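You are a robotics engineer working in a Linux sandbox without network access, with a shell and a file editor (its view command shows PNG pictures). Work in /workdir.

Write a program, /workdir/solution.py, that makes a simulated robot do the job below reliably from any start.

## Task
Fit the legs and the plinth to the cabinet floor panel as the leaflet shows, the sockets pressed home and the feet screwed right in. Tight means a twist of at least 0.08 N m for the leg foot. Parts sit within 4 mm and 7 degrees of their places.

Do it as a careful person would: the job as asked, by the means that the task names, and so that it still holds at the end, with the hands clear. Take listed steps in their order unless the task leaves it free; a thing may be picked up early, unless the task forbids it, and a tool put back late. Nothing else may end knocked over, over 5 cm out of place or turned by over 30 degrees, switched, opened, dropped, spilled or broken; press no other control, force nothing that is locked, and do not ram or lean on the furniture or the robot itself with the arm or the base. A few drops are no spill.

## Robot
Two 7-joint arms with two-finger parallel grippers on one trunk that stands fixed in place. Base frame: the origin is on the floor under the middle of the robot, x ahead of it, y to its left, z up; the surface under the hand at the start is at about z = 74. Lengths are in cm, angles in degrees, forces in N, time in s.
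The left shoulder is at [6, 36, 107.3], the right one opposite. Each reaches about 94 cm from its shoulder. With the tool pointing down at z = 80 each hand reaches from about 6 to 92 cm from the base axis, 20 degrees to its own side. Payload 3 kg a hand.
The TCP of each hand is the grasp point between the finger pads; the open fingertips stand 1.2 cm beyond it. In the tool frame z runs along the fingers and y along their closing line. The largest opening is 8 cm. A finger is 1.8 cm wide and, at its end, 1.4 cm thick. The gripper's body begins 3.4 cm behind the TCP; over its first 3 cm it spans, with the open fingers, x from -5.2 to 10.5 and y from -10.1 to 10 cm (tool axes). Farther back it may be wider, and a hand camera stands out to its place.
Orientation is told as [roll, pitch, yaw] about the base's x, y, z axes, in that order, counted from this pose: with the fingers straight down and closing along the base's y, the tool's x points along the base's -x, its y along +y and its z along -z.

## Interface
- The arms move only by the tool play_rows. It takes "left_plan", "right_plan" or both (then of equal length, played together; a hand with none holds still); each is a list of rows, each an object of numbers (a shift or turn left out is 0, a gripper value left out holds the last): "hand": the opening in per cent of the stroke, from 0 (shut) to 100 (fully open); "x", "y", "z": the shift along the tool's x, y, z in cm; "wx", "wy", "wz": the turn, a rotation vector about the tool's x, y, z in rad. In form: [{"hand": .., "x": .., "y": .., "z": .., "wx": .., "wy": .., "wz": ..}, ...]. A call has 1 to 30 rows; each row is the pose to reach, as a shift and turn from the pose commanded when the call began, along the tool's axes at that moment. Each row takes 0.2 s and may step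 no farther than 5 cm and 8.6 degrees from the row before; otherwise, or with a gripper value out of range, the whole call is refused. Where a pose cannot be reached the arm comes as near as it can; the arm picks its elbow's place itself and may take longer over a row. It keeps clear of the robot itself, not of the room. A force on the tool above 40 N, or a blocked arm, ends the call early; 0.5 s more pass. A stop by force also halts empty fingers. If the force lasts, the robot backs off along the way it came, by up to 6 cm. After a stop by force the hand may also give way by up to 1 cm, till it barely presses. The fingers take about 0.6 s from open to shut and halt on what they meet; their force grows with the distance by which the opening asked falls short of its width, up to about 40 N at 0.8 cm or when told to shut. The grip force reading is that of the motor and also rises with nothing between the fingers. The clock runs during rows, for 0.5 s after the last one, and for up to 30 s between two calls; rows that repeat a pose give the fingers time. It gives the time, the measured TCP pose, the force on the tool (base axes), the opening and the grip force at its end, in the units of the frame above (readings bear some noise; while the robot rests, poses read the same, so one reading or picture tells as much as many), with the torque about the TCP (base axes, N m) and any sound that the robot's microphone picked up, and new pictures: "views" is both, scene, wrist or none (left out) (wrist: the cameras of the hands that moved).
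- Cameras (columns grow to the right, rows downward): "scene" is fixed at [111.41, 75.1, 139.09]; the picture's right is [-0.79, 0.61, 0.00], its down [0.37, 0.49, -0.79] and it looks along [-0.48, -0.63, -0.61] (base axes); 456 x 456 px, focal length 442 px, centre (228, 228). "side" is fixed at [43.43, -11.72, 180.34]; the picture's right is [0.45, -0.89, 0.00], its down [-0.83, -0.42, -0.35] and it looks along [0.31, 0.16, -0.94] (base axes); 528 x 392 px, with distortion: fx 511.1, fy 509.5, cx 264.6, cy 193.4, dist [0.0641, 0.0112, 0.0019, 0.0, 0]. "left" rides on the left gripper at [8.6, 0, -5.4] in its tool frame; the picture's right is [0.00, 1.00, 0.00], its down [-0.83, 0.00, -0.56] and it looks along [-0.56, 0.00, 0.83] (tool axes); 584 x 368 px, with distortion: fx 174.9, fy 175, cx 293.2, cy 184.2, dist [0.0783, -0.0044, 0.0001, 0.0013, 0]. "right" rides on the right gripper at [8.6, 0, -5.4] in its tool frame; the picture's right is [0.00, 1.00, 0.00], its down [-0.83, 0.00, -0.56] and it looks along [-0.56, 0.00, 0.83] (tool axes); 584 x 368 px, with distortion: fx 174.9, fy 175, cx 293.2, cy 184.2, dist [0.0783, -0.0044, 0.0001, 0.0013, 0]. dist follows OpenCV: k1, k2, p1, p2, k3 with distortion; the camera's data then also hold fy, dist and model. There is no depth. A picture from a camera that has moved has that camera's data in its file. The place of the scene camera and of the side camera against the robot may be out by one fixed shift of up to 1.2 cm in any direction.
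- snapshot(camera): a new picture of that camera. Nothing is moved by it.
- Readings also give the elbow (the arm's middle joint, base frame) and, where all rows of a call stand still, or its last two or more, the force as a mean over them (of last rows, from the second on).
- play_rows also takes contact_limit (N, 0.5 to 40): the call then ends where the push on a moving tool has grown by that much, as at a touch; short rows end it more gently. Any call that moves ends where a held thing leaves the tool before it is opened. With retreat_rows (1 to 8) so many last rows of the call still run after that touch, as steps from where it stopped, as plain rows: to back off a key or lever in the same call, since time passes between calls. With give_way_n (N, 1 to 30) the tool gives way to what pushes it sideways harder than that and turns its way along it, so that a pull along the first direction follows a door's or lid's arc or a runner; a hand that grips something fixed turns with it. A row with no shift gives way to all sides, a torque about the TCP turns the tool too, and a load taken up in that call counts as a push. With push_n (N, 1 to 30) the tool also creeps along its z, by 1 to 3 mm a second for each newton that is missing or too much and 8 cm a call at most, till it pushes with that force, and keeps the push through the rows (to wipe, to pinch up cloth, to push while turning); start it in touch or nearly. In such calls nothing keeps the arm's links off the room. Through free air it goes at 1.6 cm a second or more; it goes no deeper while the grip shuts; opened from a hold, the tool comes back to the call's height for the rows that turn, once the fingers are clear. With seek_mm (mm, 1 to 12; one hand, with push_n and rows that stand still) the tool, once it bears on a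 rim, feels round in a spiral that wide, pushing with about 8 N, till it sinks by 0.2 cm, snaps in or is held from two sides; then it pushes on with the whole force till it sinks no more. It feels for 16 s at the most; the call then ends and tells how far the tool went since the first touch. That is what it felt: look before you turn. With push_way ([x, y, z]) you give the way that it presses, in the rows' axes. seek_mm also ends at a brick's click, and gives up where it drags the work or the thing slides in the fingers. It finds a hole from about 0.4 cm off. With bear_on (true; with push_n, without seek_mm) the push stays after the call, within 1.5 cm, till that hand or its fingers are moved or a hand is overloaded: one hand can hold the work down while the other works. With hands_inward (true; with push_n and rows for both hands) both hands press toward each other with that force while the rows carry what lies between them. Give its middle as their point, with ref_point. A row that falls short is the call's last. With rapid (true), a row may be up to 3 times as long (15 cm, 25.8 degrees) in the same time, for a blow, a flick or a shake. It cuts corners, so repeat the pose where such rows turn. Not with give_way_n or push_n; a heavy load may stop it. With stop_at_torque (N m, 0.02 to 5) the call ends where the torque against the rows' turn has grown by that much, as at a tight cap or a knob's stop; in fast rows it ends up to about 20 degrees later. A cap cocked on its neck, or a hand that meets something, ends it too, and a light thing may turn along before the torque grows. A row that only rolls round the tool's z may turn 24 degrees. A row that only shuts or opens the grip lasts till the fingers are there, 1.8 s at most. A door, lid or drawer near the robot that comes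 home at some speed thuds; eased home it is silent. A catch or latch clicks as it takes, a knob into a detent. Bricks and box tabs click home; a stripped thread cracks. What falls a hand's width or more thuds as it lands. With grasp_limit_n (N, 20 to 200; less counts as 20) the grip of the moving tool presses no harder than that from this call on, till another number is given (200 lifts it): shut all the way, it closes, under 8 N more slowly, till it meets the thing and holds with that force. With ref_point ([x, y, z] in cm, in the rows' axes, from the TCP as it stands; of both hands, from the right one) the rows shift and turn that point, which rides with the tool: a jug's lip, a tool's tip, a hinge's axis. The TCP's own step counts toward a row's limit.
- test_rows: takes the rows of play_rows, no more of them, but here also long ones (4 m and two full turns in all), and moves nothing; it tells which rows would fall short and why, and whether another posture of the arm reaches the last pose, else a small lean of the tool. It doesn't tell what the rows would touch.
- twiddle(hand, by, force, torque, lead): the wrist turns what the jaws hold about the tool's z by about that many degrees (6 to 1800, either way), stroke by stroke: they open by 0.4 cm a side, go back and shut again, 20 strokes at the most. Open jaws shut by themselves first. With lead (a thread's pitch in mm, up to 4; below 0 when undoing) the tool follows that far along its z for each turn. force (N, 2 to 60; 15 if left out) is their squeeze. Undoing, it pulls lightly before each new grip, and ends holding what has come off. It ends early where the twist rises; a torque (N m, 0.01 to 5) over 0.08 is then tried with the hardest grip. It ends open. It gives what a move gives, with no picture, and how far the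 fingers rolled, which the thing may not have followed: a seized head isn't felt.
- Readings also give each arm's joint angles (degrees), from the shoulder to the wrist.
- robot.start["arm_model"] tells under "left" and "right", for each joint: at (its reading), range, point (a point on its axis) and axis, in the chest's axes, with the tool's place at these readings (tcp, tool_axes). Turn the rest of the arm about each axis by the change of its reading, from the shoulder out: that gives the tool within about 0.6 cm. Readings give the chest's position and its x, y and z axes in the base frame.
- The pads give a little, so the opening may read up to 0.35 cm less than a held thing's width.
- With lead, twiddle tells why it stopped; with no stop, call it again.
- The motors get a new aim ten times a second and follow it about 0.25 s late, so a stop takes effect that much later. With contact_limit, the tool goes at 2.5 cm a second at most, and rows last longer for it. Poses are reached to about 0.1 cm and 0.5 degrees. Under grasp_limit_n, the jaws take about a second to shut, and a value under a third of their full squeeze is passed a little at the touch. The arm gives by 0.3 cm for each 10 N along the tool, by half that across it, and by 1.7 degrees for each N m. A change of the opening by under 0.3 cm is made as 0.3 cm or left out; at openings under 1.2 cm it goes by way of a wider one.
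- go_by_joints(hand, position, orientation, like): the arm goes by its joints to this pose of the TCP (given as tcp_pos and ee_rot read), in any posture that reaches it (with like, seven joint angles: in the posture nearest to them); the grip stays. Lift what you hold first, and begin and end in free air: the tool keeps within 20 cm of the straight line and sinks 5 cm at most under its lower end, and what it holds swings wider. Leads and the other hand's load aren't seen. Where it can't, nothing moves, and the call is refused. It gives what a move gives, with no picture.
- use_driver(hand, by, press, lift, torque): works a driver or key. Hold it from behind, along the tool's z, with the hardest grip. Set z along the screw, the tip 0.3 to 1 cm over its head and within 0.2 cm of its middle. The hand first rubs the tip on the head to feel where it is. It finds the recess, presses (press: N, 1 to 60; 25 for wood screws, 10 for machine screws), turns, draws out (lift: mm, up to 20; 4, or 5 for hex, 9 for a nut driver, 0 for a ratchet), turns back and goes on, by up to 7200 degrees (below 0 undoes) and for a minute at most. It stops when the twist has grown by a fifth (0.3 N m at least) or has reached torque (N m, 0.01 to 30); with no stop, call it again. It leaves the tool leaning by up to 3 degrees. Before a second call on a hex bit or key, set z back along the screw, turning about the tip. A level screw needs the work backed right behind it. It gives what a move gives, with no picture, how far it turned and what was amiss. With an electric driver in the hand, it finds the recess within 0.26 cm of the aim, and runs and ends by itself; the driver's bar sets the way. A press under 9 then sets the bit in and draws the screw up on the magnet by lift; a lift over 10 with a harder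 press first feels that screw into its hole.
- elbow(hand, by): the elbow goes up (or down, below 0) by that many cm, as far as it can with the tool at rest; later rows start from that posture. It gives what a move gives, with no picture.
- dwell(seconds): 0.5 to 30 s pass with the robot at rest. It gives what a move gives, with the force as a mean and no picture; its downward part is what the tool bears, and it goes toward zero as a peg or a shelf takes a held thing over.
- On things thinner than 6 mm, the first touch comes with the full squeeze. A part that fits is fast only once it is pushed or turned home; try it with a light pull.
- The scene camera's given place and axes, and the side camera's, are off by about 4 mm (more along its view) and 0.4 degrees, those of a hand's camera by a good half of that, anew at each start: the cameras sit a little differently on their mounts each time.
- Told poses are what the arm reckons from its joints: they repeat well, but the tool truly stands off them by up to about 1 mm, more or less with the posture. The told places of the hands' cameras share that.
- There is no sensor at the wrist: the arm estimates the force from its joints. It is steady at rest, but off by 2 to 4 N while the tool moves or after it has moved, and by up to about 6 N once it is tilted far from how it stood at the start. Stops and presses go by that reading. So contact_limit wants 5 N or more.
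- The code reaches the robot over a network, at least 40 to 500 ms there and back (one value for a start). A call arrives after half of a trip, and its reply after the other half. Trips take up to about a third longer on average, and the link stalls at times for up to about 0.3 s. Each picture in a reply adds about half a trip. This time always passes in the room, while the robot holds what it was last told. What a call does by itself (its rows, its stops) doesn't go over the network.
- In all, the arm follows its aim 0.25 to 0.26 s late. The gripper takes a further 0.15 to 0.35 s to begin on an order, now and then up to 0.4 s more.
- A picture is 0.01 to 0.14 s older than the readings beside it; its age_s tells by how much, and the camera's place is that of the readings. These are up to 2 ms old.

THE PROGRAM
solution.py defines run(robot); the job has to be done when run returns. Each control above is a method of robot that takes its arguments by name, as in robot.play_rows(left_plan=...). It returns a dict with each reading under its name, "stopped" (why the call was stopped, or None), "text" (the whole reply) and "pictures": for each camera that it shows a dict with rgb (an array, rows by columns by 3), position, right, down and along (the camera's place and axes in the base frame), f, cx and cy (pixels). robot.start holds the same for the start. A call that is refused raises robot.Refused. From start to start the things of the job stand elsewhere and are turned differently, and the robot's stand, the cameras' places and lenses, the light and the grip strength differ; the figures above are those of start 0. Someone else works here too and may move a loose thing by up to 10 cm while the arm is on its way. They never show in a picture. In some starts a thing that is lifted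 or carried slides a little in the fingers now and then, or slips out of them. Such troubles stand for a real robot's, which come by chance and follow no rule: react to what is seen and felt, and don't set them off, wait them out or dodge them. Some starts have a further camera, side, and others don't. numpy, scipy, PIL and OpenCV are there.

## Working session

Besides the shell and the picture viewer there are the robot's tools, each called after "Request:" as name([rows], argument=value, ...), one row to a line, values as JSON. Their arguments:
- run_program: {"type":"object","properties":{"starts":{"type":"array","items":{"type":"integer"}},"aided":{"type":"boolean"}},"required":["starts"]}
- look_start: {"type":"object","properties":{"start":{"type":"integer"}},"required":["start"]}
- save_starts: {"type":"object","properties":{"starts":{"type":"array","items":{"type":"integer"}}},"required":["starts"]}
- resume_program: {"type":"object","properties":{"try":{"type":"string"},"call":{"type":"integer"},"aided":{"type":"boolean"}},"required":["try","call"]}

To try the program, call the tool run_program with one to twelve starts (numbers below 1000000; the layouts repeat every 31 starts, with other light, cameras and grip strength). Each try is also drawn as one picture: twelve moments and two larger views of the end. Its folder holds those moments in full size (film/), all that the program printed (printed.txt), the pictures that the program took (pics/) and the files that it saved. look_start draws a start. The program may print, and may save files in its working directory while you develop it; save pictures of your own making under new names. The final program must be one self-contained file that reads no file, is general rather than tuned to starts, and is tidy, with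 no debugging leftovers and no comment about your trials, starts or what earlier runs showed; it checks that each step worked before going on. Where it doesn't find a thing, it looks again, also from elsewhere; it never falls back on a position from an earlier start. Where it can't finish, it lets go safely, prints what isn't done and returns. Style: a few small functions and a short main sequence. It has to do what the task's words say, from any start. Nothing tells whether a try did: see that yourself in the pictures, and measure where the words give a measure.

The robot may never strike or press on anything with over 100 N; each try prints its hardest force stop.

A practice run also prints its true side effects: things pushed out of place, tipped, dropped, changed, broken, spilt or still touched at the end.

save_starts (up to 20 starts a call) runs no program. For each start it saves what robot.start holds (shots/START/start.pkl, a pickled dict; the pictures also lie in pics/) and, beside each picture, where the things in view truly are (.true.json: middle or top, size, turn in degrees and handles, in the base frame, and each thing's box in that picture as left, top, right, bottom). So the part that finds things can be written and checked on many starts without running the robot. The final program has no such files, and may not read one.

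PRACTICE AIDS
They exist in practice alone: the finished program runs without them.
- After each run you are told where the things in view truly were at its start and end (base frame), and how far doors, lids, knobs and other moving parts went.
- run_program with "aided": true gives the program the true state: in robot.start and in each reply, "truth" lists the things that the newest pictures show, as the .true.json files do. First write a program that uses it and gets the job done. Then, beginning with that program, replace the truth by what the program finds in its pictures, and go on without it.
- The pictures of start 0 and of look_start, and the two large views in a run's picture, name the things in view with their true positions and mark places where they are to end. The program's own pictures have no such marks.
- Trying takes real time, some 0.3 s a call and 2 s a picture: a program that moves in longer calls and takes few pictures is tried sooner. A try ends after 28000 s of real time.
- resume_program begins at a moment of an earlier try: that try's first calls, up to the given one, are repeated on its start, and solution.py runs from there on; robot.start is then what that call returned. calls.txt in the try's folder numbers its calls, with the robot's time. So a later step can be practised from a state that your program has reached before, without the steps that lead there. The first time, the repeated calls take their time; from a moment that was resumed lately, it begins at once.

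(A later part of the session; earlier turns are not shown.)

Request:
run_program(starts=[1,4,6,11,15,25], aided=true)

```text
start 1: the program ran to its end; ended at 391 s after 233 calls; force stops 0; side effects: none; picture: runs/011_start1/film.png
truly, at the start (base frame, cm): cabinet floor panel middle [74.0, 13.0, 74.9], turned -90.0 degrees; leg tube middle [84.7, -4.6, 80.2], turned -88.0 degrees; leg tube middle [84.9, -10.6, 80.2], turned -88.0 degrees; leg tube middle [85.0, -16.6, 80.2], turned -88.0 degrees; leg tube middle [85.2, -22.6, 80.2], turned -88.0 degrees; plinth clip middle [81.1, 42.3, 77.1], turned -96.0 degrees; plinth clip middle [80.1, 33.4, 77.1], turned -96.0 degrees; plinth middle [74.5, 50.1, 83.6], turned -6.0 degrees; leg socket middle [64.3, 44.1, 77.1], turned -96.0 degrees; leg foot middle [66.3, -9.1, 76.1], turned -88.0 degrees; leg socket middle [63.4, 35.1, 77.1], turned -96.0 degrees; leg foot middle [66.6, -19.1, 76.1], turned -88.0 degrees; leg socket middle [72.3, 43.2, 77.1], turned -96.0 degrees; leg foot middle [75.3, -8.9, 76.1], turned -88.0 degrees; leg socket middle [71.3, 34.3, 77.1], turned -96.0 degrees; leg foot middle [65.9, -29.0, 75.8], turned -109.0 degrees
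truly, at the end (base frame, cm): cabinet floor panel middle [74.0, 13.0, 74.9], turned -90.0 degrees; leg tube middle [84.7, -4.6, 80.2], turned -88.0 degrees; leg tube middle [84.8, -10.4, 80.2], turned -88.0 degrees; leg tube middle [85.0, -16.5, 80.2], turned -88.0 degrees; leg tube middle [85.1, -22.5, 80.2], turned -88.0 degrees; plinth clip middle [80.7, 42.3, 77.1], turned -96.0 degrees; plinth clip middle [79.7, 33.3, 77.1], turned -96.0 degrees; plinth middle [75.1, 58.3, 77.4], turned -5.0 degrees; leg socket middle [64.3, 44.0, 77.1], turned -96.0 degrees; leg foot middle [66.3, -9.1, 76.1], turned -88.0 degrees; leg socket middle [63.4, 35.0, 77.1], turned -96.0 degrees; leg foot middle [66.6, -19.1, 76.1], turned -88.0 degrees; leg socket middle [72.3, 43.2, 77.1], turned -96.0 degrees; leg foot middle [75.3, -8.8, 76.1], turned -88.0 degrees; leg socket middle [71.3, 34.2, 77.1], turned -96.0 degrees; leg foot middle [65.9, -29.0, 75.8], turned -109.0 degrees
t51.0 ! r [69.88, 12.26, 95.95] [0.0, 0.1, -2.2] F [-1.4, -0.3, -0.5] T [0.15, -0.26, 0.18] w 8.0  {'right hand out of reach, approached as far as the arm can': 'row 10 (row 10: the arm is stretched; short by 0.8 cm and 2.0 degrees)'}
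t57.2 ! r [69.97, 12.52, 95.33] [0.2, -0.1, -11.4] F [0.1, 0.3, -0.4] T [0.18, -0.05, -0.04] w 8.0  {'right hand out of reach, approached as far as the arm can': 'row 9 (row 9: the arm is stretched; short by 0.3 cm and 4.0 degrees)'}
seen 16
SLIP leg socket ok True [-0.01  0.04  0.2 ] -96.0 0 -> {'name': 'leg socket', 'centre': [64.3, 44.1, 82.1], 'size': [5.6, 4.4, 3.7], 'yaw': -96.0, 'tilt': 0, 'foot_top_z': [80.3, 84.0]} w 4.16 at 86.6
[([64.3, 44.1, 82.1], -96.0, 0), ([63.4, 35.1, 77.1], -96.0, 0), ([72.3, 43.2, 77.1], -96.0, 0), ([71.3, 34.3, 77.1], -96.0, 0)]
t133.5 ! l [72.32, 43.29, 78.28] [-0.1, 0.0, 84.0] F [2.2, 0.1, 0.7] T [0.0, 0.14, -0.07] w 4.16 stopped in row 6 (left hand): the force on the tool changed by as much as was asked; the commanded pose now lies on the row's line, as far along as the tool got 
SLIP plinth clip ok True [-0.13  0.16  0.04] -96.0 0 -> {'name': 'plinth clip', 'centre': [81.0, 42.3, 82.1], 'size': [4.1, 5.8, 1.4], 'yaw': -96.0, 'tilt': 0, 'foot_top_z': [81.4, 82.8]} w 5.77 at 263.9
[([81.0, 42.3, 82.1], -96.0, 0), ([80.1, 33.4, 77.1], -96.0, 0)]
t386.0 ! l [74.55, 50.1, 90.76] [0.0, 0.0, -6.0] F [0.6, 0.1, -1.8] T [0.02, 0.05, -0.01] w 1.6 stopped in row 4 (left hand): the force on the tool changed by as much as was asked; the commanded pose now lies on the row's line, as far along as the tool got

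start 4: the program ran to its end; ended at 337 s after 234 calls; force stops 0; side effects: none; picture: runs/011_start4/film.png
truly, at the start (base frame, cm): cabinet floor panel middle [71.7, 7.1, 74.9], turned -89.0 degrees; leg tube middle [83.0, -11.5, 80.2], turned -90.0 degrees; leg tube middle [83.0, -17.5, 80.2], turned -90.0 degrees; leg tube middle [83.0, -23.5, 80.2], turned -90.0 degrees; leg tube middle [83.0, -29.5, 80.2], turned -90.0 degrees; plinth clip middle [79.6, 39.4, 77.1], turned -83.0 degrees; plinth clip middle [80.7, 30.4, 77.1], turned -83.0 degrees; plinth middle [71.5, 45.6, 83.6], turned 7.0 degrees; leg socket middle [62.9, 37.4, 77.1], turned -83.0 degrees; leg foot middle [56.3, -11.8, 75.8], turned -126.0 degrees; leg socket middle [63.9, 28.5, 77.1], turned -83.0 degrees; leg foot middle [64.5, -25.5, 76.1], turned -90.0 degrees; leg socket middle [70.8, 38.3, 77.1], turned -83.0 degrees; leg foot middle [73.5, -15.5, 76.1], turned -90.0 degrees; leg socket middle [71.9, 29.4, 77.1], turned -83.0 degrees; leg foot middle [72.9, -34.5, 75.8], turned -170.0 degrees
truly, at the end (base frame, cm): cabinet floor panel middle [71.7, 7.1, 74.9], turned -89.0 degrees; leg tube middle [83.0, -11.6, 80.2], turned -90.0 degrees; leg tube middle [83.0, -17.5, 80.2], turned -90.0 degrees; leg tube middle [83.0, -23.5, 80.2], turned -90.0 degrees; leg tube middle [82.9, -29.3, 80.2], turned -81.0 degrees; plinth clip middle [79.6, 39.4, 77.1], turned -83.0 degrees; plinth clip middle [80.7, 30.4, 77.1], turned -83.0 degrees; plinth middle [70.5, 53.5, 77.4], turned 7.0 degrees; leg socket middle [62.9, 37.4, 77.1], turned -83.0 degrees; leg foot middle [56.3, -11.8, 75.8], turned -126.0 degrees; leg socket middle [63.9, 28.4, 77.1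], turned -83.0 degrees; leg foot middle [64.5, -25.6, 76.1], turned -90.0 degrees; leg socket middle [70.8, 38.3, 77.1], turned -83.0 degrees; leg foot middle [73.5, -15.6, 76.1], turned -90.0 degrees; leg socket middle [71.9, 29.4, 77.1], turned -83.0 degrees; leg foot middle [73.0, -34.6, 75.8], turned -169.0 degrees
seen 16
SLIP leg tube ok True [ 0.79 -0.03  1.74] -90.0 0 -> {'name': 'leg tube', 'centre': [83.0, -11.5, 83.3], 'size': [3.2, 3.2, 11.6], 'yaw': -90.0, 'tilt': 0, 'foot_top_z': [77.5, 89.1]} w 3.09 at 148.6
[([83.0, -11.5, 83.3], -90.0, 0), ([83.0, -17.5, 80.2], -90.0, 0), ([83.0, -23.5, 80.2], -90.0, 0), ([83.0, -29.5, 80.2], -90.0, 0)]
t151.1 ! r [83.11, -11.56, 86.53] [0.0, -24.9, 0.1] F [1.0, -1.8, 1.4] T [0.19, 0.02, 0.21] w 3.09 stopped in row 4 (right hand): the force on the tool changed by as much as was asked; the commanded pose now lies on the row's line, as far along as the tool got 
SLIP leg tube ok True [0.78 0.14 1.8 ] -90.0 0 -> {'name': 'leg tube', 'centre': [83.1, -29.3, 83.2], 'size': [3.2, 3.2, 11.6], 'yaw': -82.0, 'tilt': 1, 'foot_top_z': [77.4, 89.0]} w 3.04 at 201.6
[([83.0, -11.6, 80.2], -90.0, 0), ([83.0, -17.5, 80.2], -90.0, 0), ([83.0, -23.5, 80.2], -90.0, 0), ([83.1, -29.3, 83.2], -82.0, 1)]
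t204.1 ! r [82.99, -29.42, 86.56] [0.0, -25.1, -0.2] F [-0.2, -0.6, 1.4] T [-0.11, -0.16, 0.15] w 3.04 stopped in row 4 (right hand): the force on the tool changed by as much as was asked; the commanded pose now lies on the row's line, as far along as the tool got 
SLIP leg foot ok True [-0.03 -0.04  0.75] -169.0 4 -> {'name': 'leg foot', 'centre': [72.9, -34.5, 80.1], 'size': [5.4, 5.4, 3.5], 'yaw': -169.0, 'tilt': 1, 'foot_top_z': [78.3, 81.8]} w 5.17 at 308.1
[([56.3, -11.8, 75.8], -126.0, 55), ([64.5, -25.6, 76.1], -90.0, 0), ([73.5, -15.6, 76.1], -90.0, 0), ([72.9, -34.5, 80.0], -169.0, 0)]
t311.1 ! r [72.92, -34.62, 78.28] [-0.1, 0.0, 0.1] F [0.8, 0.6, 1.0] T [-0.15, 0.09, 0.11] w 5.17 stopped in row 6 (right hand): the force on the tool changed by as much as was asked; the commanded pose now lies on the row's line, as far along as the tool got 
t331.7 ! l [71.48, 45.67, 90.72] [0.0, 0.0, 7.0] F [1.2, 0.1, -2.2] T [0.09, 0.02, 0.03] w 1.61 stopped in row 4 (left hand): the force on the tool changed by as much as was asked; the commanded pose now lies on the row's line, as far along as the tool got

start 6: the program ran to its end; ended at 382 s after 245 calls; force stops 0; side effects: none; picture: runs/011_start6/film.png
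truly, at the start (base frame, cm): cabinet floor panel middle [74.1, 9.7, 74.9], turned -85.0 degrees; leg tube middle [84.7, -13.8, 80.2], turned -102.0 degrees; leg tube middle [88.4, -32.8, 79.8], turned -127.0 degrees; leg tube middle [82.2, -25.5, 80.2], turned -102.0 degrees; leg tube middle [80.9, -31.4, 80.2], turned -102.0 degrees; plinth clip middle [81.8, 41.0, 77.1], turned -91.0 degrees; plinth clip middle [81.7, 32.0, 77.1], turned -91.0 degrees; plinth middle [74.6, 48.2, 83.6], turned -1.0 degrees; leg socket middle [65.0, 41.3, 77.1], turned -91.0 degrees; leg foot middle [65.7, -13.8, 76.1], turned -102.0 degrees; leg socket middle [64.8, 32.3, 77.1], turned -91.0 degrees; leg foot middle [75.9, -35.0, 75.8], turned 70.0 degrees; leg socket middle [73.0, 41.2, 77.1], turned -91.0 degrees; leg foot middle [74.5, -15.7, 76.1], turned -102.0 degrees; leg socket middle [72.8, 32.2, 77.1], turned -91.0 degrees; leg foot middle [66.3, -33.9, 75.7], turned 137.0 degrees
truly, at the end (base frame, cm): cabinet floor panel middle [74.1, 9.7, 74.9], turned -85.0 degrees; leg tube middle [84.7, -13.8, 80.2], turned -102.0 degrees; leg tube middle [88.4, -32.8, 79.8], turned -128.0 degrees; leg tube middle [82.2, -25.5, 80.2], turned -102.0 degrees; leg tube middle [80.9, -31.4, 80.2], turned -102.0 degrees; plinth clip middle [81.8, 40.8, 77.1], turned -93.0 degrees; plinth clip middle [81.4, 31.8, 77.1], turned -91.0 degrees; plinth middle [74.9, 47.9, 83.7], turned -1.0 degrees; leg socket middle [64.9, 40.9, 77.1], turned -94.0 degrees; leg foot middle [65.8, -13.9, 76.1], turned -102.0 degrees; leg socket middle [64.8, 32.0, 77.1], turned -91.0 degrees; leg foot middle [76.1, -34.3, 75.8], turned 69.0 degrees; leg socket middle [72.9, 40.9, 77.1], turned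 -91.0 degrees; leg foot middle [74.5, -15.7, 76.1], turned -102.0 degrees; leg socket middle [72.8, 31.9, 77.1], turned -91.0 degrees; leg foot middle [66.4, -34.0, 75.7], turned 137.0 degrees
seen 16
t311.5 ! r [75.93, -34.97, 77.61] [0.0, 0.0, 0.0] F [-2.6, -0.6, 0.8] T [-0.1, -0.31, -0.01] w 5.29 stopped in row 6 (right hand): the force on the tool changed by as much as was asked; the commanded pose now lies on the row's line, as far along as the tool got 
SLIP plinth ok True [ 0.08 -0.11  0.16] -1.0 1 -> {'name': 'plinth', 'centre': [74.5, 47.7, 88.4], 'size': [26.4, 2.5, 14.5], 'yaw': -1.0, 'tilt': 0, 'foot_top_z': [81.2, 95.7]} w 1.6 at 373.5
[([74.6, 47.7, 88.5], -1.0, 0)]
t376.2 ! l [74.56, 48.22, 90.78] [-0.1, 0.2, -1.1] F [0.9, 3.0, -2.9] T [-0.32, 0.19, 0.03] w 1.6 stopped in row 4 (left hand): the force on the tool changed by as much as was asked; the commanded pose now lies on the row's line, as far along as the tool got

start 11: the program ran to its end; ended at 455 s after 243 calls; force stops 0; side effects: none; picture: runs/011_start11/film.png
truly, at the start (base frame, cm): cabinet floor panel middle [73.4, 7.1, 74.9], turned -89.0 degrees; leg tube middle [84.7, -12.8, 80.2], turned -90.0 degrees; leg tube middle [84.7, -18.8, 80.2], turned -90.0 degrees; leg tube middle [84.6, -24.8, 80.2], turned -90.0 degrees; leg tube middle [84.6, -30.8, 80.2], turned -90.0 degrees; plinth clip middle [81.3, 38.8, 77.1], turned -90.0 degrees; plinth clip middle [81.2, 29.8, 77.1], turned -90.0 degrees; plinth middle [73.9, 46.0, 83.6], turned 0.0 degrees; leg socket middle [64.4, 38.9, 77.1], turned -90.0 degrees; leg foot middle [66.2, -16.6, 76.1], turned -90.0 degrees; leg socket middle [64.4, 29.9, 77.1], turned -90.0 degrees; leg foot middle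 [74.3, -34.6, 75.8], turned 35.0 degrees; leg socket middle [72.4, 38.9, 77.1], turned -90.0 degrees; leg foot middle [75.2, -16.7, 76.1], turned -90.0 degrees; leg socket middle [72.4, 29.9, 77.1], turned -90.0 degrees; leg foot middle [75.1, -26.7, 76.1], turned -90.0 degrees
truly, at the end (base frame, cm): cabinet floor panel middle [73.4, 7.1, 74.9], turned -89.0 degrees; leg tube middle [84.8, -12.7, 80.2], turned -91.0 degrees; leg tube middle [84.7, -18.8, 80.2], turned -90.0 degrees; leg tube middle [84.6, -24.8, 80.2], turned -90.0 degrees; leg tube middle [84.6, -30.8, 80.2], turned -90.0 degrees; plinth clip middle [81.3, 38.7, 77.1], turned -90.0 degrees; plinth clip middle [80.7, 29.6, 77.1], turned -90.0 degrees; plinth middle [73.7, 45.8, 83.6], turned 0.0 degrees; leg socket middle [64.3, 38.6, 77.1], turned -90.0 degrees; leg foot middle [66.2, -16.5, 76.1], turned -90.0 degrees; leg socket middle [64.3, 29.8, 77.1], turned -90.0 degrees; leg foot middle [74.2, -34.5, 75.8], turned 33.0 degrees; leg socket middle [72.3, 38.7, 77.1], turned -90.0 degrees; leg foot middle [75.2, -16.6, 76.1], turned -90.0 degrees; leg socket middle [72.3, 29.7, 77.1], turned -90.0 degrees; leg foot middle [75.1, -26.6, 76.1], turned -91.0 degrees
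seen 16
t239.4 ! r [84.71, -24.88, 84.62] [-0.1, -25.0, 0.2] F [-0.3, -1.5, 1.5] T [0.51, -0.09, 0.21] w 3.19 stopped in row 6 (right hand): the force on the tool changed by as much as was asked; the commanded pose now lies on the row's line, as far along as the tool got 
t449.7 ! l [73.93, 46.02, 90.81] [0.1, 0.1, -0.2] F [-0.4, -0.6, -4.2] T [-0.06, -0.03, 0.05] w 1.6 stopped in row 4 (left hand): the force on the tool changed by as much as was asked; the commanded pose now lies on the row's line, as far along as the tool got

start 15: the program ran to its end; ended at 400 s after 241 calls; force stops 0; side effects: none; picture: runs/011_start15/film.png
truly, at the start (base frame, cm): cabinet floor panel middle [74.0, 8.0, 74.9], turned -90.0 degrees; leg tube middle [83.0, -11.5, 80.2], turned -90.0 degrees; leg tube middle [83.0, -17.5, 80.2], turned -90.0 degrees; leg tube middle [83.0, -23.5, 80.2], turned -90.0 degrees; leg tube middle [83.0, -29.5, 80.2], turned -90.0 degrees; plinth clip middle [80.6, 38.0, 77.1], turned -88.0 degrees; plinth clip middle [80.9, 29.0, 77.1], turned -88.0 degrees; plinth middle [73.0, 44.9, 83.6], turned 2.0 degrees; leg socket middle [63.7, 37.5, 77.1], turned -88.0 degrees; leg foot middle [64.5, -15.5, 76.1], turned -90.0 degrees; leg socket middle [64.0, 28.5, 77.1], turned -88.0 degrees; leg foot middle [69.3, -34.1, 75.8], turned 131.0 degrees; leg socket middle [71.7, 37.8, 77.1], turned -88.0 degrees; leg foot middle [73.5, -15.5, 76.1], turned -90.0 degrees; leg socket middle [72.0, 28.8, 77.1], turned -88.0 degrees; leg foot middle [73.5, -25.5, 76.1], turned -90.0 degrees
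truly, at the end (base frame, cm): cabinet floor panel middle [74.0, 8.0, 74.9], turned -90.0 degrees; leg tube middle [83.0, -11.5, 80.2], turned -90.0 degrees; leg tube middle [83.0, -17.5, 80.2], turned -90.0 degrees; leg tube middle [83.1, -23.5, 80.2], turned -90.0 degrees; leg tube middle [83.0, -29.5, 80.2], turned -90.0 degrees; plinth clip middle [80.2, 37.8, 77.1], turned -88.0 degrees; plinth clip middle [80.9, 29.0, 77.1], turned -88.0 degrees; plinth middle [72.8, 52.5, 77.4], turned 2.0 degrees; leg socket middle [63.6, 37.3, 77.1], turned -88.0 degrees; leg foot middle [64.5, -15.5, 76.1], turned -90.0 degrees; leg socket middle [64.0, 28.3, 77.1], turned -88.0 degrees; leg foot middle [69.2, -34.0, 75.8], turned 131.0 degrees; leg socket middle [71.7, 37.5, 77.1], turned -88.0 degrees; leg foot middle [73.5, -15.5, 76.1], turned -90.0 degrees; leg socket middle [72.0, 28.6, 77.1], turned -88.0 degrees; leg foot middle [73.5, -25.5, 76.1], turned -90.0 degrees
seen 16
t394.3 ! l [73.05, 44.94, 90.77] [0.0, -0.1, 1.9] F [0.6, -0.5, -3.0] T [0.09, 0.06, -0.01] w 1.6 stopped in row 5 (left hand): the force on the tool changed by as much as was asked; the commanded pose now lies on the row's line, as far along as the tool got

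start 25: the program ran to its end; ended at 375 s after 243 calls; force stops 0; side effects: none; picture: runs/011_start25/film.png
truly, at the start (base frame, cm): cabinet floor panel middle [69.4, 17.5, 74.9], turned -90.0 degrees; leg tube middle [85.6, -2.1, 80.2], turned -91.0 degrees; leg tube middle [85.5, -8.1, 80.2], turned -91.0 degrees; leg tube middle [85.4, -14.1, 80.2], turned -91.0 degrees; leg tube middle [85.3, -20.1, 80.2], turned -91.0 degrees; plinth clip middle [76.9, 50.2, 77.1], turned -88.0 degrees; plinth clip middle [77.2, 41.2, 77.1], turned -88.0 degrees; plinth middle [69.2, 57.0, 83.6], turned 2.0 degrees; leg socket middle [60.0, 49.5, 77.1], turned -88.0 degrees; leg foot middle [67.1, -5.7, 76.1], turned -91.0 degrees; leg socket middle [60.4, 40.5, 77.1], turned -88.0 degrees; leg foot middle [66.9, -15.7, 76.1], turned -91.0 degrees; leg socket middle [68.0, 49.8, 77.1], turned -88.0 degrees; leg foot middle [76.1, -5.9, 76.1], turned -91.0 degrees; leg socket middle [68.4, 40.8, 77.1], turned -88.0 degrees; leg foot middle [75.9, -15.9, 76.1], turned -91.0 degrees
truly, at the end (base frame, cm): cabinet floor panel middle [69.4, 17.5, 74.9], turned -90.0 degrees; leg tube middle [85.7, -2.1, 80.2], turned -91.0 degrees; leg tube middle [85.5, -8.1, 80.2], turned -91.0 degrees; leg tube middle [85.4, -14.1, 80.2], turned -91.0 degrees; leg tube middle [85.3, -20.0, 80.2], turned -91.0 degrees; plinth clip middle [76.9, 50.1, 77.1], turned -87.0 degrees; plinth clip middle [77.2, 41.1, 77.1], turned -88.0 degrees; plinth middle [69.2, 65.3, 77.4], turned 0.0 degrees; leg socket middle [60.0, 49.5, 77.1], turned -88.0 degrees; leg foot middle [67.0, -5.7, 76.1], turned -91.0 degrees; leg socket middle [60.4, 40.5, 77.1],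 turned -88.0 degrees; leg foot middle [66.8, -15.6, 76.1], turned -91.0 degrees; leg socket middle [68.0, 49.8, 77.1], turned -88.0 degrees; leg foot middle [76.0, -5.9, 76.1], turned -91.0 degrees; leg socket middle [68.3, 40.8, 77.1], turned -88.0 degrees; leg foot middle [75.9, -15.8, 76.1], turned -91.0 degrees
seen 16
t104.7 ! l [60.44, 40.54, 78.26] [0.1, 0.1, 91.9] F [-1.3, -1.4, 3.1] T [0.07, -0.06, -0.01] w 4.14 stopped in row 6 (left hand): the force on the tool changed by as much as was asked; the commanded pose now lies on the row's line, as far along as the tool got 
t370.8 ! l [69.12, 56.99, 90.79] [0.0, -0.1, 2.0] F [-2.2, -1.9, -3.7] T [0.15, -0.06, -0.12] w 1.6 stopped in row 4 (left hand): the force on the tool changed by as much as was asked; the commanded pose now lies on the row's line, as far along as the tool got
```

```bash
cd /workdir && ls && cat geo.py && cat q.py
```

```text
base.py
e1.py
e2.py
e3.py
e4.py
e5.py
e6.py
e7.py
e8.py
e9.py
geo.py
mont.py
pics
q.py
runs
shots
solution.py
start0
t1.py
t2.py
t3.py
t4.py
t5.py
v
import numpy as np, cv2, pickle, json
class Cam:
    def __init__(s,p):
        s.p=np.array(p['position'],float); s.R=np.array([p['right'],p['down'],p['along']],float)
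        s.K=np.array([[p['f'],0,p['cx']],[0,p.get('fy',p['f']),p['cy']],[0,0,1.]]); s.d=np.array(p.get('dist',[0]*5),float); s.rgb=p.get('rgb')
    def proj(s,P):
        P=np.array(P,float); sh=P.shape[:-1]; q=(P.reshape(-1,3)-s.p)@s.R.T
        x,y=q[:,0]/q[:,2],q[:,1]/q[:,2]; r2=x*x+y*y; k1,k2,p1,p2,k3=s.d
        g=1+k1*r2+k2*r2**2+k3*r2**3
        return np.stack([s.K[0,0]*(x*g+2*p1*x*y+p2*(r2+2*x*x))+s.K[0,2],s.K[1,1]*(y*g+p1*(r2+2*y*y)+2*p2*x*y)+s.K[1,2]],-1).reshape(*sh,2)
    def ray(s,uv):
        uv=np.array(uv,float).reshape(-1,1,2)
        n=cv2.undistortPointsIter(uv,s.K,s.d,None,None,(3,50,1e-9))[:,0]
        d=np.c_[n,np.ones(len(n))]@s.R
        return d/np.linalg.norm(d,axis=1)[:,None]
    def plane(s,uv,z):
        d=s.ray(uv); return s.p+d*((z-s.p[2])/d[:,2])[:,None]
    def ortho(s,c,ex,ey,w,h,res):
        u,v=np.meshgrid((np.arange(int(w/res))+.5)*res-w/2,(np.arange(int(h/res))+.5)*res-h/2)
        P=np.array(c)+u[...,None]*np.array(ex)+v[...,None]*np.array(ey)
        m=s.proj(P).astype('f4')
        return cv2.remap(s.rgb,m[...,0],m[...,1],cv2.INTER_CUBIC)
def load(f):
    r=pickle.load(open(f,'rb')); return Cam(list(r['pictures'].values())[0])
def grid(im,w,h,res,step=1,gain=1,gamma=1):
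    im=(np.clip((im[...,::-1]/255.*gain),0,1)**gamma*255).astype('u1').copy()
    for k in range(-int(w/2/step),int(w/2/step)+1):
        x=int(round((k*step+w/2)/res)); 
        for j in range(-int(h/2/step),int(h/2/step)+1):
            y=int(round((j*step+h/2)/res)); cv2.drawMarker(im,(x,y),(0,255,255) if k and j else (0,0,255),cv2.MARKER_CROSS,5)
    return im
def ax(yaw):
    a=np.radians(yaw); return np.array([np.cos(a),np.sin(a),0]),np.array([-np.sin(a),np.cos(a),0])
import numpy as np, cv2, pickle
from scipy.spatial.transform import Rotation as Rot
from numpy.linalg import inv, norm
UP=np.array([0,0,1.]); DOWN=np.diag([-1.,1,-1,1])
def frame(at=(0,0,0),yaw=0,pitch=0,roll=0):
    T=np.eye(4); T[:3,:3]=Rot.from_euler('ZXY',[yaw,roll,pitch],degrees=True).as_matrix(); T[:3,3]=at; return T
def tool(at,yaw=0,tilt=0): return frame(at,yaw,-tilt)@DOWN
def raised(T,h):
    T=T.copy(); T[2,3]+=h; return T
def row(A,B):
    D=inv(A)@B
    return dict(zip(['x','y','z','wx','wy','wz'],map(float,np.r_[D[:3,3],Rot.from_matrix(D[:3,:3]).as_rotvec()])))
LOG=[]
class Arm:
    def __init__(s,robot,name):
        s.r=robot; s.name=name; s.side=1 if name=='left' else -1; s.read(robot.start); s.aim=s.pose.copy()
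    def read(s,r):
        s.last=r; g=lambda k:r[s.name+'_'+k]
        s.pose=np.eye(4); s.pose[:3,:3]=Rot.from_euler('xyz',g('ee_rot'),degrees=True).as_matrix()@DOWN[:3,:3]; s.pose[:3,3]=g('tcp_pos')
        s.force=np.array(g('ft_force')); s.width=g('gripper_width'); s.stopped=r['stopped']
        s.short=any('out of reach' in k for k in r)
    def show(s,tag=''):
        l=s.last;h=s.name
        print(f"t{l['time_s']}",tag,h[0],l[h+'_tcp_pos'],l[h+'_ee_rot'],'F',l[h+'_ft_force'],'T',l[h+'_wrist_torque'],'w',s.width,l['stopped'] or '',{k:v for k,v in l.items() if 'joints allow' not in k and 'stops so' not in k and not k.startswith(('left_','right_','chest','time_s','text','pictures','stopped','truth'))} or '')
    def play(s,poses,width=None,**kw):
        rows=[row(s.aim,T) for T in poses]
        if width is not None:
            for r in rows: r['hand']=float(np.clip(width/8*100,0,100))
        s.read(s.r.play_rows(**{s.name+'_plan':rows},**kw))
        s.aim=s.pose.copy() if s.stopped or s.short or 'push_n' in kw else poses[-1]
        if s.stopped or s.short or 'heard' in s.last: s.show('!')
        return not(s.stopped or s.short)
    def six(s,T):
        a=Rot.from_matrix((T@DOWN)[:3,:3]).as_euler('ZXY',degrees=True)
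        mid=-45*s.side; a[0]=(a[0]-mid+180)%360-180+mid
        return np.r_[T[:3,3],a[0],a[2],a[1]]
    def path(s,goals,step=4.5):
        out=[];a=s.six(s.aim)
        for G in goals:
            b=s.six(G); n=max(1,int(np.ceil(max(norm((b-a)[:3])/step,np.abs((b-a)[3:]).sum()/8))))
            out+=[frame(v[:3],*v[3:])@DOWN for v in np.linspace(a,b,n+1)[1:]]; a=b
        return out
    def go(s,*goals,step=4.5,**kw):
        P=s.path(goals,step)
        return all(s.play(P[i:i+21],**kw) for i in range(0,len(P),21))
    def grip(s,w): return s.play([s.aim]*2,width=w)
    def snap(s,tag,cam=None):
        r=s.r.snapshot(camera=cam or s.name); p=dict(r['pictures'][cam or s.name])
        p['rgb']=cv2.imencode('.png',p['rgb'])[1]
        LOG.append(dict(tag=tag,hand=s.name,pic=p,pose=s.pose.copy(),width=s.width,truth=r.get('truth')))
        pickle.dump(LOG[-1],open(f'v{len(LOG):03d}_{tag}.pkl','wb'))
        t=r.get('truth'); return t['things'] if isinstance(t,dict) else t
    def park(s): return s.go(raised(s.aim,max(0,101-s.aim[2,3])),tool([50,46*s.side,103]))
```

```bash
cd /workdir && cat e9.py && cat t3.py && cat t1.py && ls runs && ls runs/011_start1 | head -100
```

```text
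def near(things,name,p):
    c=[t for t in things if t['name']==name]
    return min(c,key=lambda t:norm(np.array(t['centre'])-p)) if c else None
def run(robot):
    L,R=Arm(robot,'left'),Arm(robot,'right')
    L.park(); R.park()
    seen=[]
    for A,views in ((L,[([60,40,100],0),([72,54,101],-70),([72,30,100],75)]),(R,[([60,-22,100],0),([72,-36,100],70),([72,-10,100],-75)])):
        for p,y in views:
            A.go(tool(p,y)); seen+=A.snap('tray')
        P=np.array(near(seen,'cabinet floor panel',[70,10,75])['centre']); s=A.side
        for d,y in (([-4,0,21],0),([-4,2*s,17],75*s),([-4,2*s,17],-80*s),([-7,0,17],-160*s)):
            if y==-80*s: A.go(tool(P+[-4,0,21],0))
            A.go(tool(P+d,y)); seen+=A.snap('panel')
        A.park()
    things=[]
    for t in seen:
        things=[u for u in things if norm(np.array(u['centre'])-t['centre'])>1]+[t]
    print('seen',len(things))
    pl=near(things,'plinth',P)
    for name,A,dz,w in (('leg socket',L,1.15,5.4),('leg tube',R,4.4,4.4),('plinth clip',L,.7,7),('leg foot',R,1.7,6.8),('plinth',L,5.5,4)):
        for t in [t for t in things if t['name']==name]:
            if t['tilt']>10: 
                A.go(tool(np.r_[t['centre'][:2],100]),tool(np.array(t['centre'])+[0,0,8])); A.snap('lying'); A.go(raised(A.aim,16)); continue
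            for k in range(2):
                c=np.array(t['centre'])
                yaw,tilt={'leg socket':(pl['yaw']+90,0),'plinth clip':(pl['yaw']+90,0),'leg tube':(t['yaw']+90 if abs(t['yaw']+90)<15 else 0,25),'leg foot':(0,0),'plinth':(t['yaw'],0)}[name]
                G=tool(c+[0,0,dz],yaw,tilt)
                A.go(raised(A.aim,max(0,99-A.aim[2,3])),raised(G,99-G[2,3]),raised(G,5),width=w)
                u=near(A.snap('hover'),name,c)
                if u is None or norm(np.array(u['centre'])-c)<.3: break
                print('MOVED',name,t['centre'],'->',u['centre'],u['yaw'],u['tilt'],'at',A.last['time_s']); t=u
            if u is None or u['tilt']>10: continue
            A.go(raised(G,1),step=2); A.go(G,step=.5,contact_limit=8)
            A.grip(0); u=near(A.snap('gripped'),name,c); rel0=(inv(A.pose)@np.r_[u['centre'],1])[:3]
            top=raised(G,(105 if name=='plinth' else 101)-G[2,3]); mid=top.copy(); mid[:2,3]=[62,10+8*A.side]
            ok=A.go(raised(G,3),step=1) and A.go(top,mid,top,raised(G,5))
            v=near(A.snap('carried'),name,A.pose[:3,3])
            rel=(inv(A.pose)@np.r_[v['centre'],1])[:3] if v else np.ones(3)*99
            if not ok or norm(rel-rel0)>.2 or v['tilt']>u['tilt']+2 or abs(v['yaw']-u['yaw'])>2:
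                print('SLIP',name,'ok',ok,np.round(rel-rel0,2),u['yaw'],u['tilt'],'->',v,'w',A.width,'at',A.last['time_s'])
                for cam in ('scene',): print([(x['centre'],x['yaw'],x['tilt']) for x in A.snap('slip',cam) if x['name']==name])
            if ok and A.width>1:
                A.go(raised(G,2.6),step=2); A.go(G,step=.5,contact_limit=6)
            A.grip(w); A.go(raised(A.aim,max(5,99-A.aim[2,3])))
        A.park()
from geo import *
from scipy.optimize import least_squares
from scipy.spatial.transform import Rotation as Rot
d='runs/005_start0/'
ex,ey=ax(4); C=np.array([69.9,10.8,75.8])
H=[(x,y) for x in (-9.6,7.6) for y in (-10.3,-7.1,7.1,10.3)]
obs=[]
for n in [f'r{k}' for k in range(7)]+[f'l{k}' for k in range(9)]:
    c=load(d+n+'.pkl')
    for i,(x,y) in enumerate(H):
        P=C+x*ex+y*ey
        u=c.proj(P)
        if not(15<u[0]<570 and 10<u[1]<225): continue
        g=c.ortho(P,ex,ey,2.6,2.6,0.04).astype(float).mean(2)
        bg=np.median(g); m=(g<0.72*bg)
        k,l,st,ce=cv2.connectedComponentsWithStats(m.astype('u1'))
        if k<2: continue
        j=1+np.argmax(st[1:,4]); dia=2*np.sqrt(st[j,4]/np.pi)*.04
        if not .7<dia<1.1: continue
        q=P+((ce[j,0]+.5)*.04-1.3)*ex+((ce[j,1]+.5)*.04-1.3)*ey
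        obs.append((n,i,c,(c.ray(c.proj(q))@c.R.T)[0],dia))
print(len(obs),np.mean([o[4] for o in obs]))
def res(v,fix):
    out=[]
    for n,i,c,r,_ in obs:
        m=v[8:14] if n[0]=='r' else v[14:20]
        e1,e2=ax(v[2]); sx,sy,pp=v[4:7]
        x=-9.6 if i<4 else -9.6+sx; y=[-sy-pp,-sy+pp,sy-pp,sy+pp][i%4]
        P=np.array([v[0],v[1],v[3]])+x*e1+y*e2
        p=c.p+m[:3]@c.R; dd=Rot.from_rotvec(np.radians(m[3:])).apply(r)@c.R
        q=p+dd*(P[2]-p[2])/dd[2]
        out+=list((q-P)[:2])
    return np.r_[out,v[7],(v[3]-75.8)*fix]
for fix in (0,10):
    s=least_squares(res,np.r_[69.9,10.8,4,75.8,17.2,8.7,1.6,np.zeros(13)],args=(fix,))
    np.set_printoptions(precision=3,suppress=True,linewidth=150)
    print(s.x[:7],s.x[8:14],s.x[14:],np.std(s.fun))
r=s.fun[:-2].reshape(-1,2)
for n in sorted({o[0] for o in obs}):
    m=np.array([o[0]==n for o in obs]); print(n,m.sum(),r[m].mean(0),r[m].std(0))
import pickle,json,glob,numpy as np,cv2
for s in range(31):
    st=pickle.load(open(f'shots/{s}/start.pkl','rb'))
    th={}
    for f in glob.glob(f'shots/{s}/pics/*.true.json'):
        for t in json.load(open(f))['things']:
            th[(t['name'],tuple(t['centre']))]=t
    print('==',s,list(st['pictures']),st['left_tcp_pos'],st['right_tcp_pos'],st['chest position'], 'scene',st['pictures']['scene']['position'], st['pictures']['left']['f'], st['pictures']['left']['rgb'].shape)
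    by={}
    for k,t in sorted(th.items()): by.setdefault(t['name'],[]).append(t)
    for n,l in by.items():
        print('  ',n,l[0]['size'],' '.join(f"({t['centre'][0]},{t['centre'][1]},{t['centre'][2]}|{t['yaw']:.0f}{'|T%d'%t['tilt'] if t['tilt'] else ''})" for t in l))
003_start0
004_start0
005_start0
006_start0
007_start0
008_start0
009_start0
010_start0
011_start1
011_start11
011_start15
011_start25
011_start4
011_start6
calls.txt
film
film.png
pics
printed.txt
solution.py
v001_tray.pkl
v002_tray.pkl
v003_tray.pkl
v004_panel.pkl
v005_panel.pkl
v006_panel.pkl
v007_panel.pkl
v008_tray.pkl
v009_tray.pkl
v010_tray.pkl
v011_panel.pkl
v012_panel.pkl
v013_panel.pkl
v014_panel.pkl
v015_hover.pkl
v016_gripped.pkl
v017_carried.pkl
v018_slip.pkl
v019_hover.pkl
v020_gripped.pkl
v021_carried.pkl
v022_hover.pkl
v023_gripped.pkl
v024_carried.pkl
v025_hover.pkl
v026_gripped.pkl
v027_carried.pkl
v028_hover.pkl
v029_gripped.pkl
v030_carried.pkl
v031_hover.pkl
v032_gripped.pkl
v033_carried.pkl
v034_hover.pkl
v035_gripped.pkl
v036_carried.pkl
v037_hover.pkl
v038_gripped.pkl
v039_carried.pkl
v040_hover.pkl
v041_gripped.pkl
v042_carried.pkl
v043_slip.pkl
v044_hover.pkl
v045_gripped.pkl
v046_carried.pkl
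v047_hover.pkl
v048_gripped.pkl
v049_carried.pkl
v050_hover.pkl
v051_gripped.pkl
v052_carried.pkl
v053_hover.pkl
v054_gripped.pkl
v055_carried.pkl
v056_lying.pkl
v057_hover.pkl
v058_gripped.pkl
v059_carried.pkl
```

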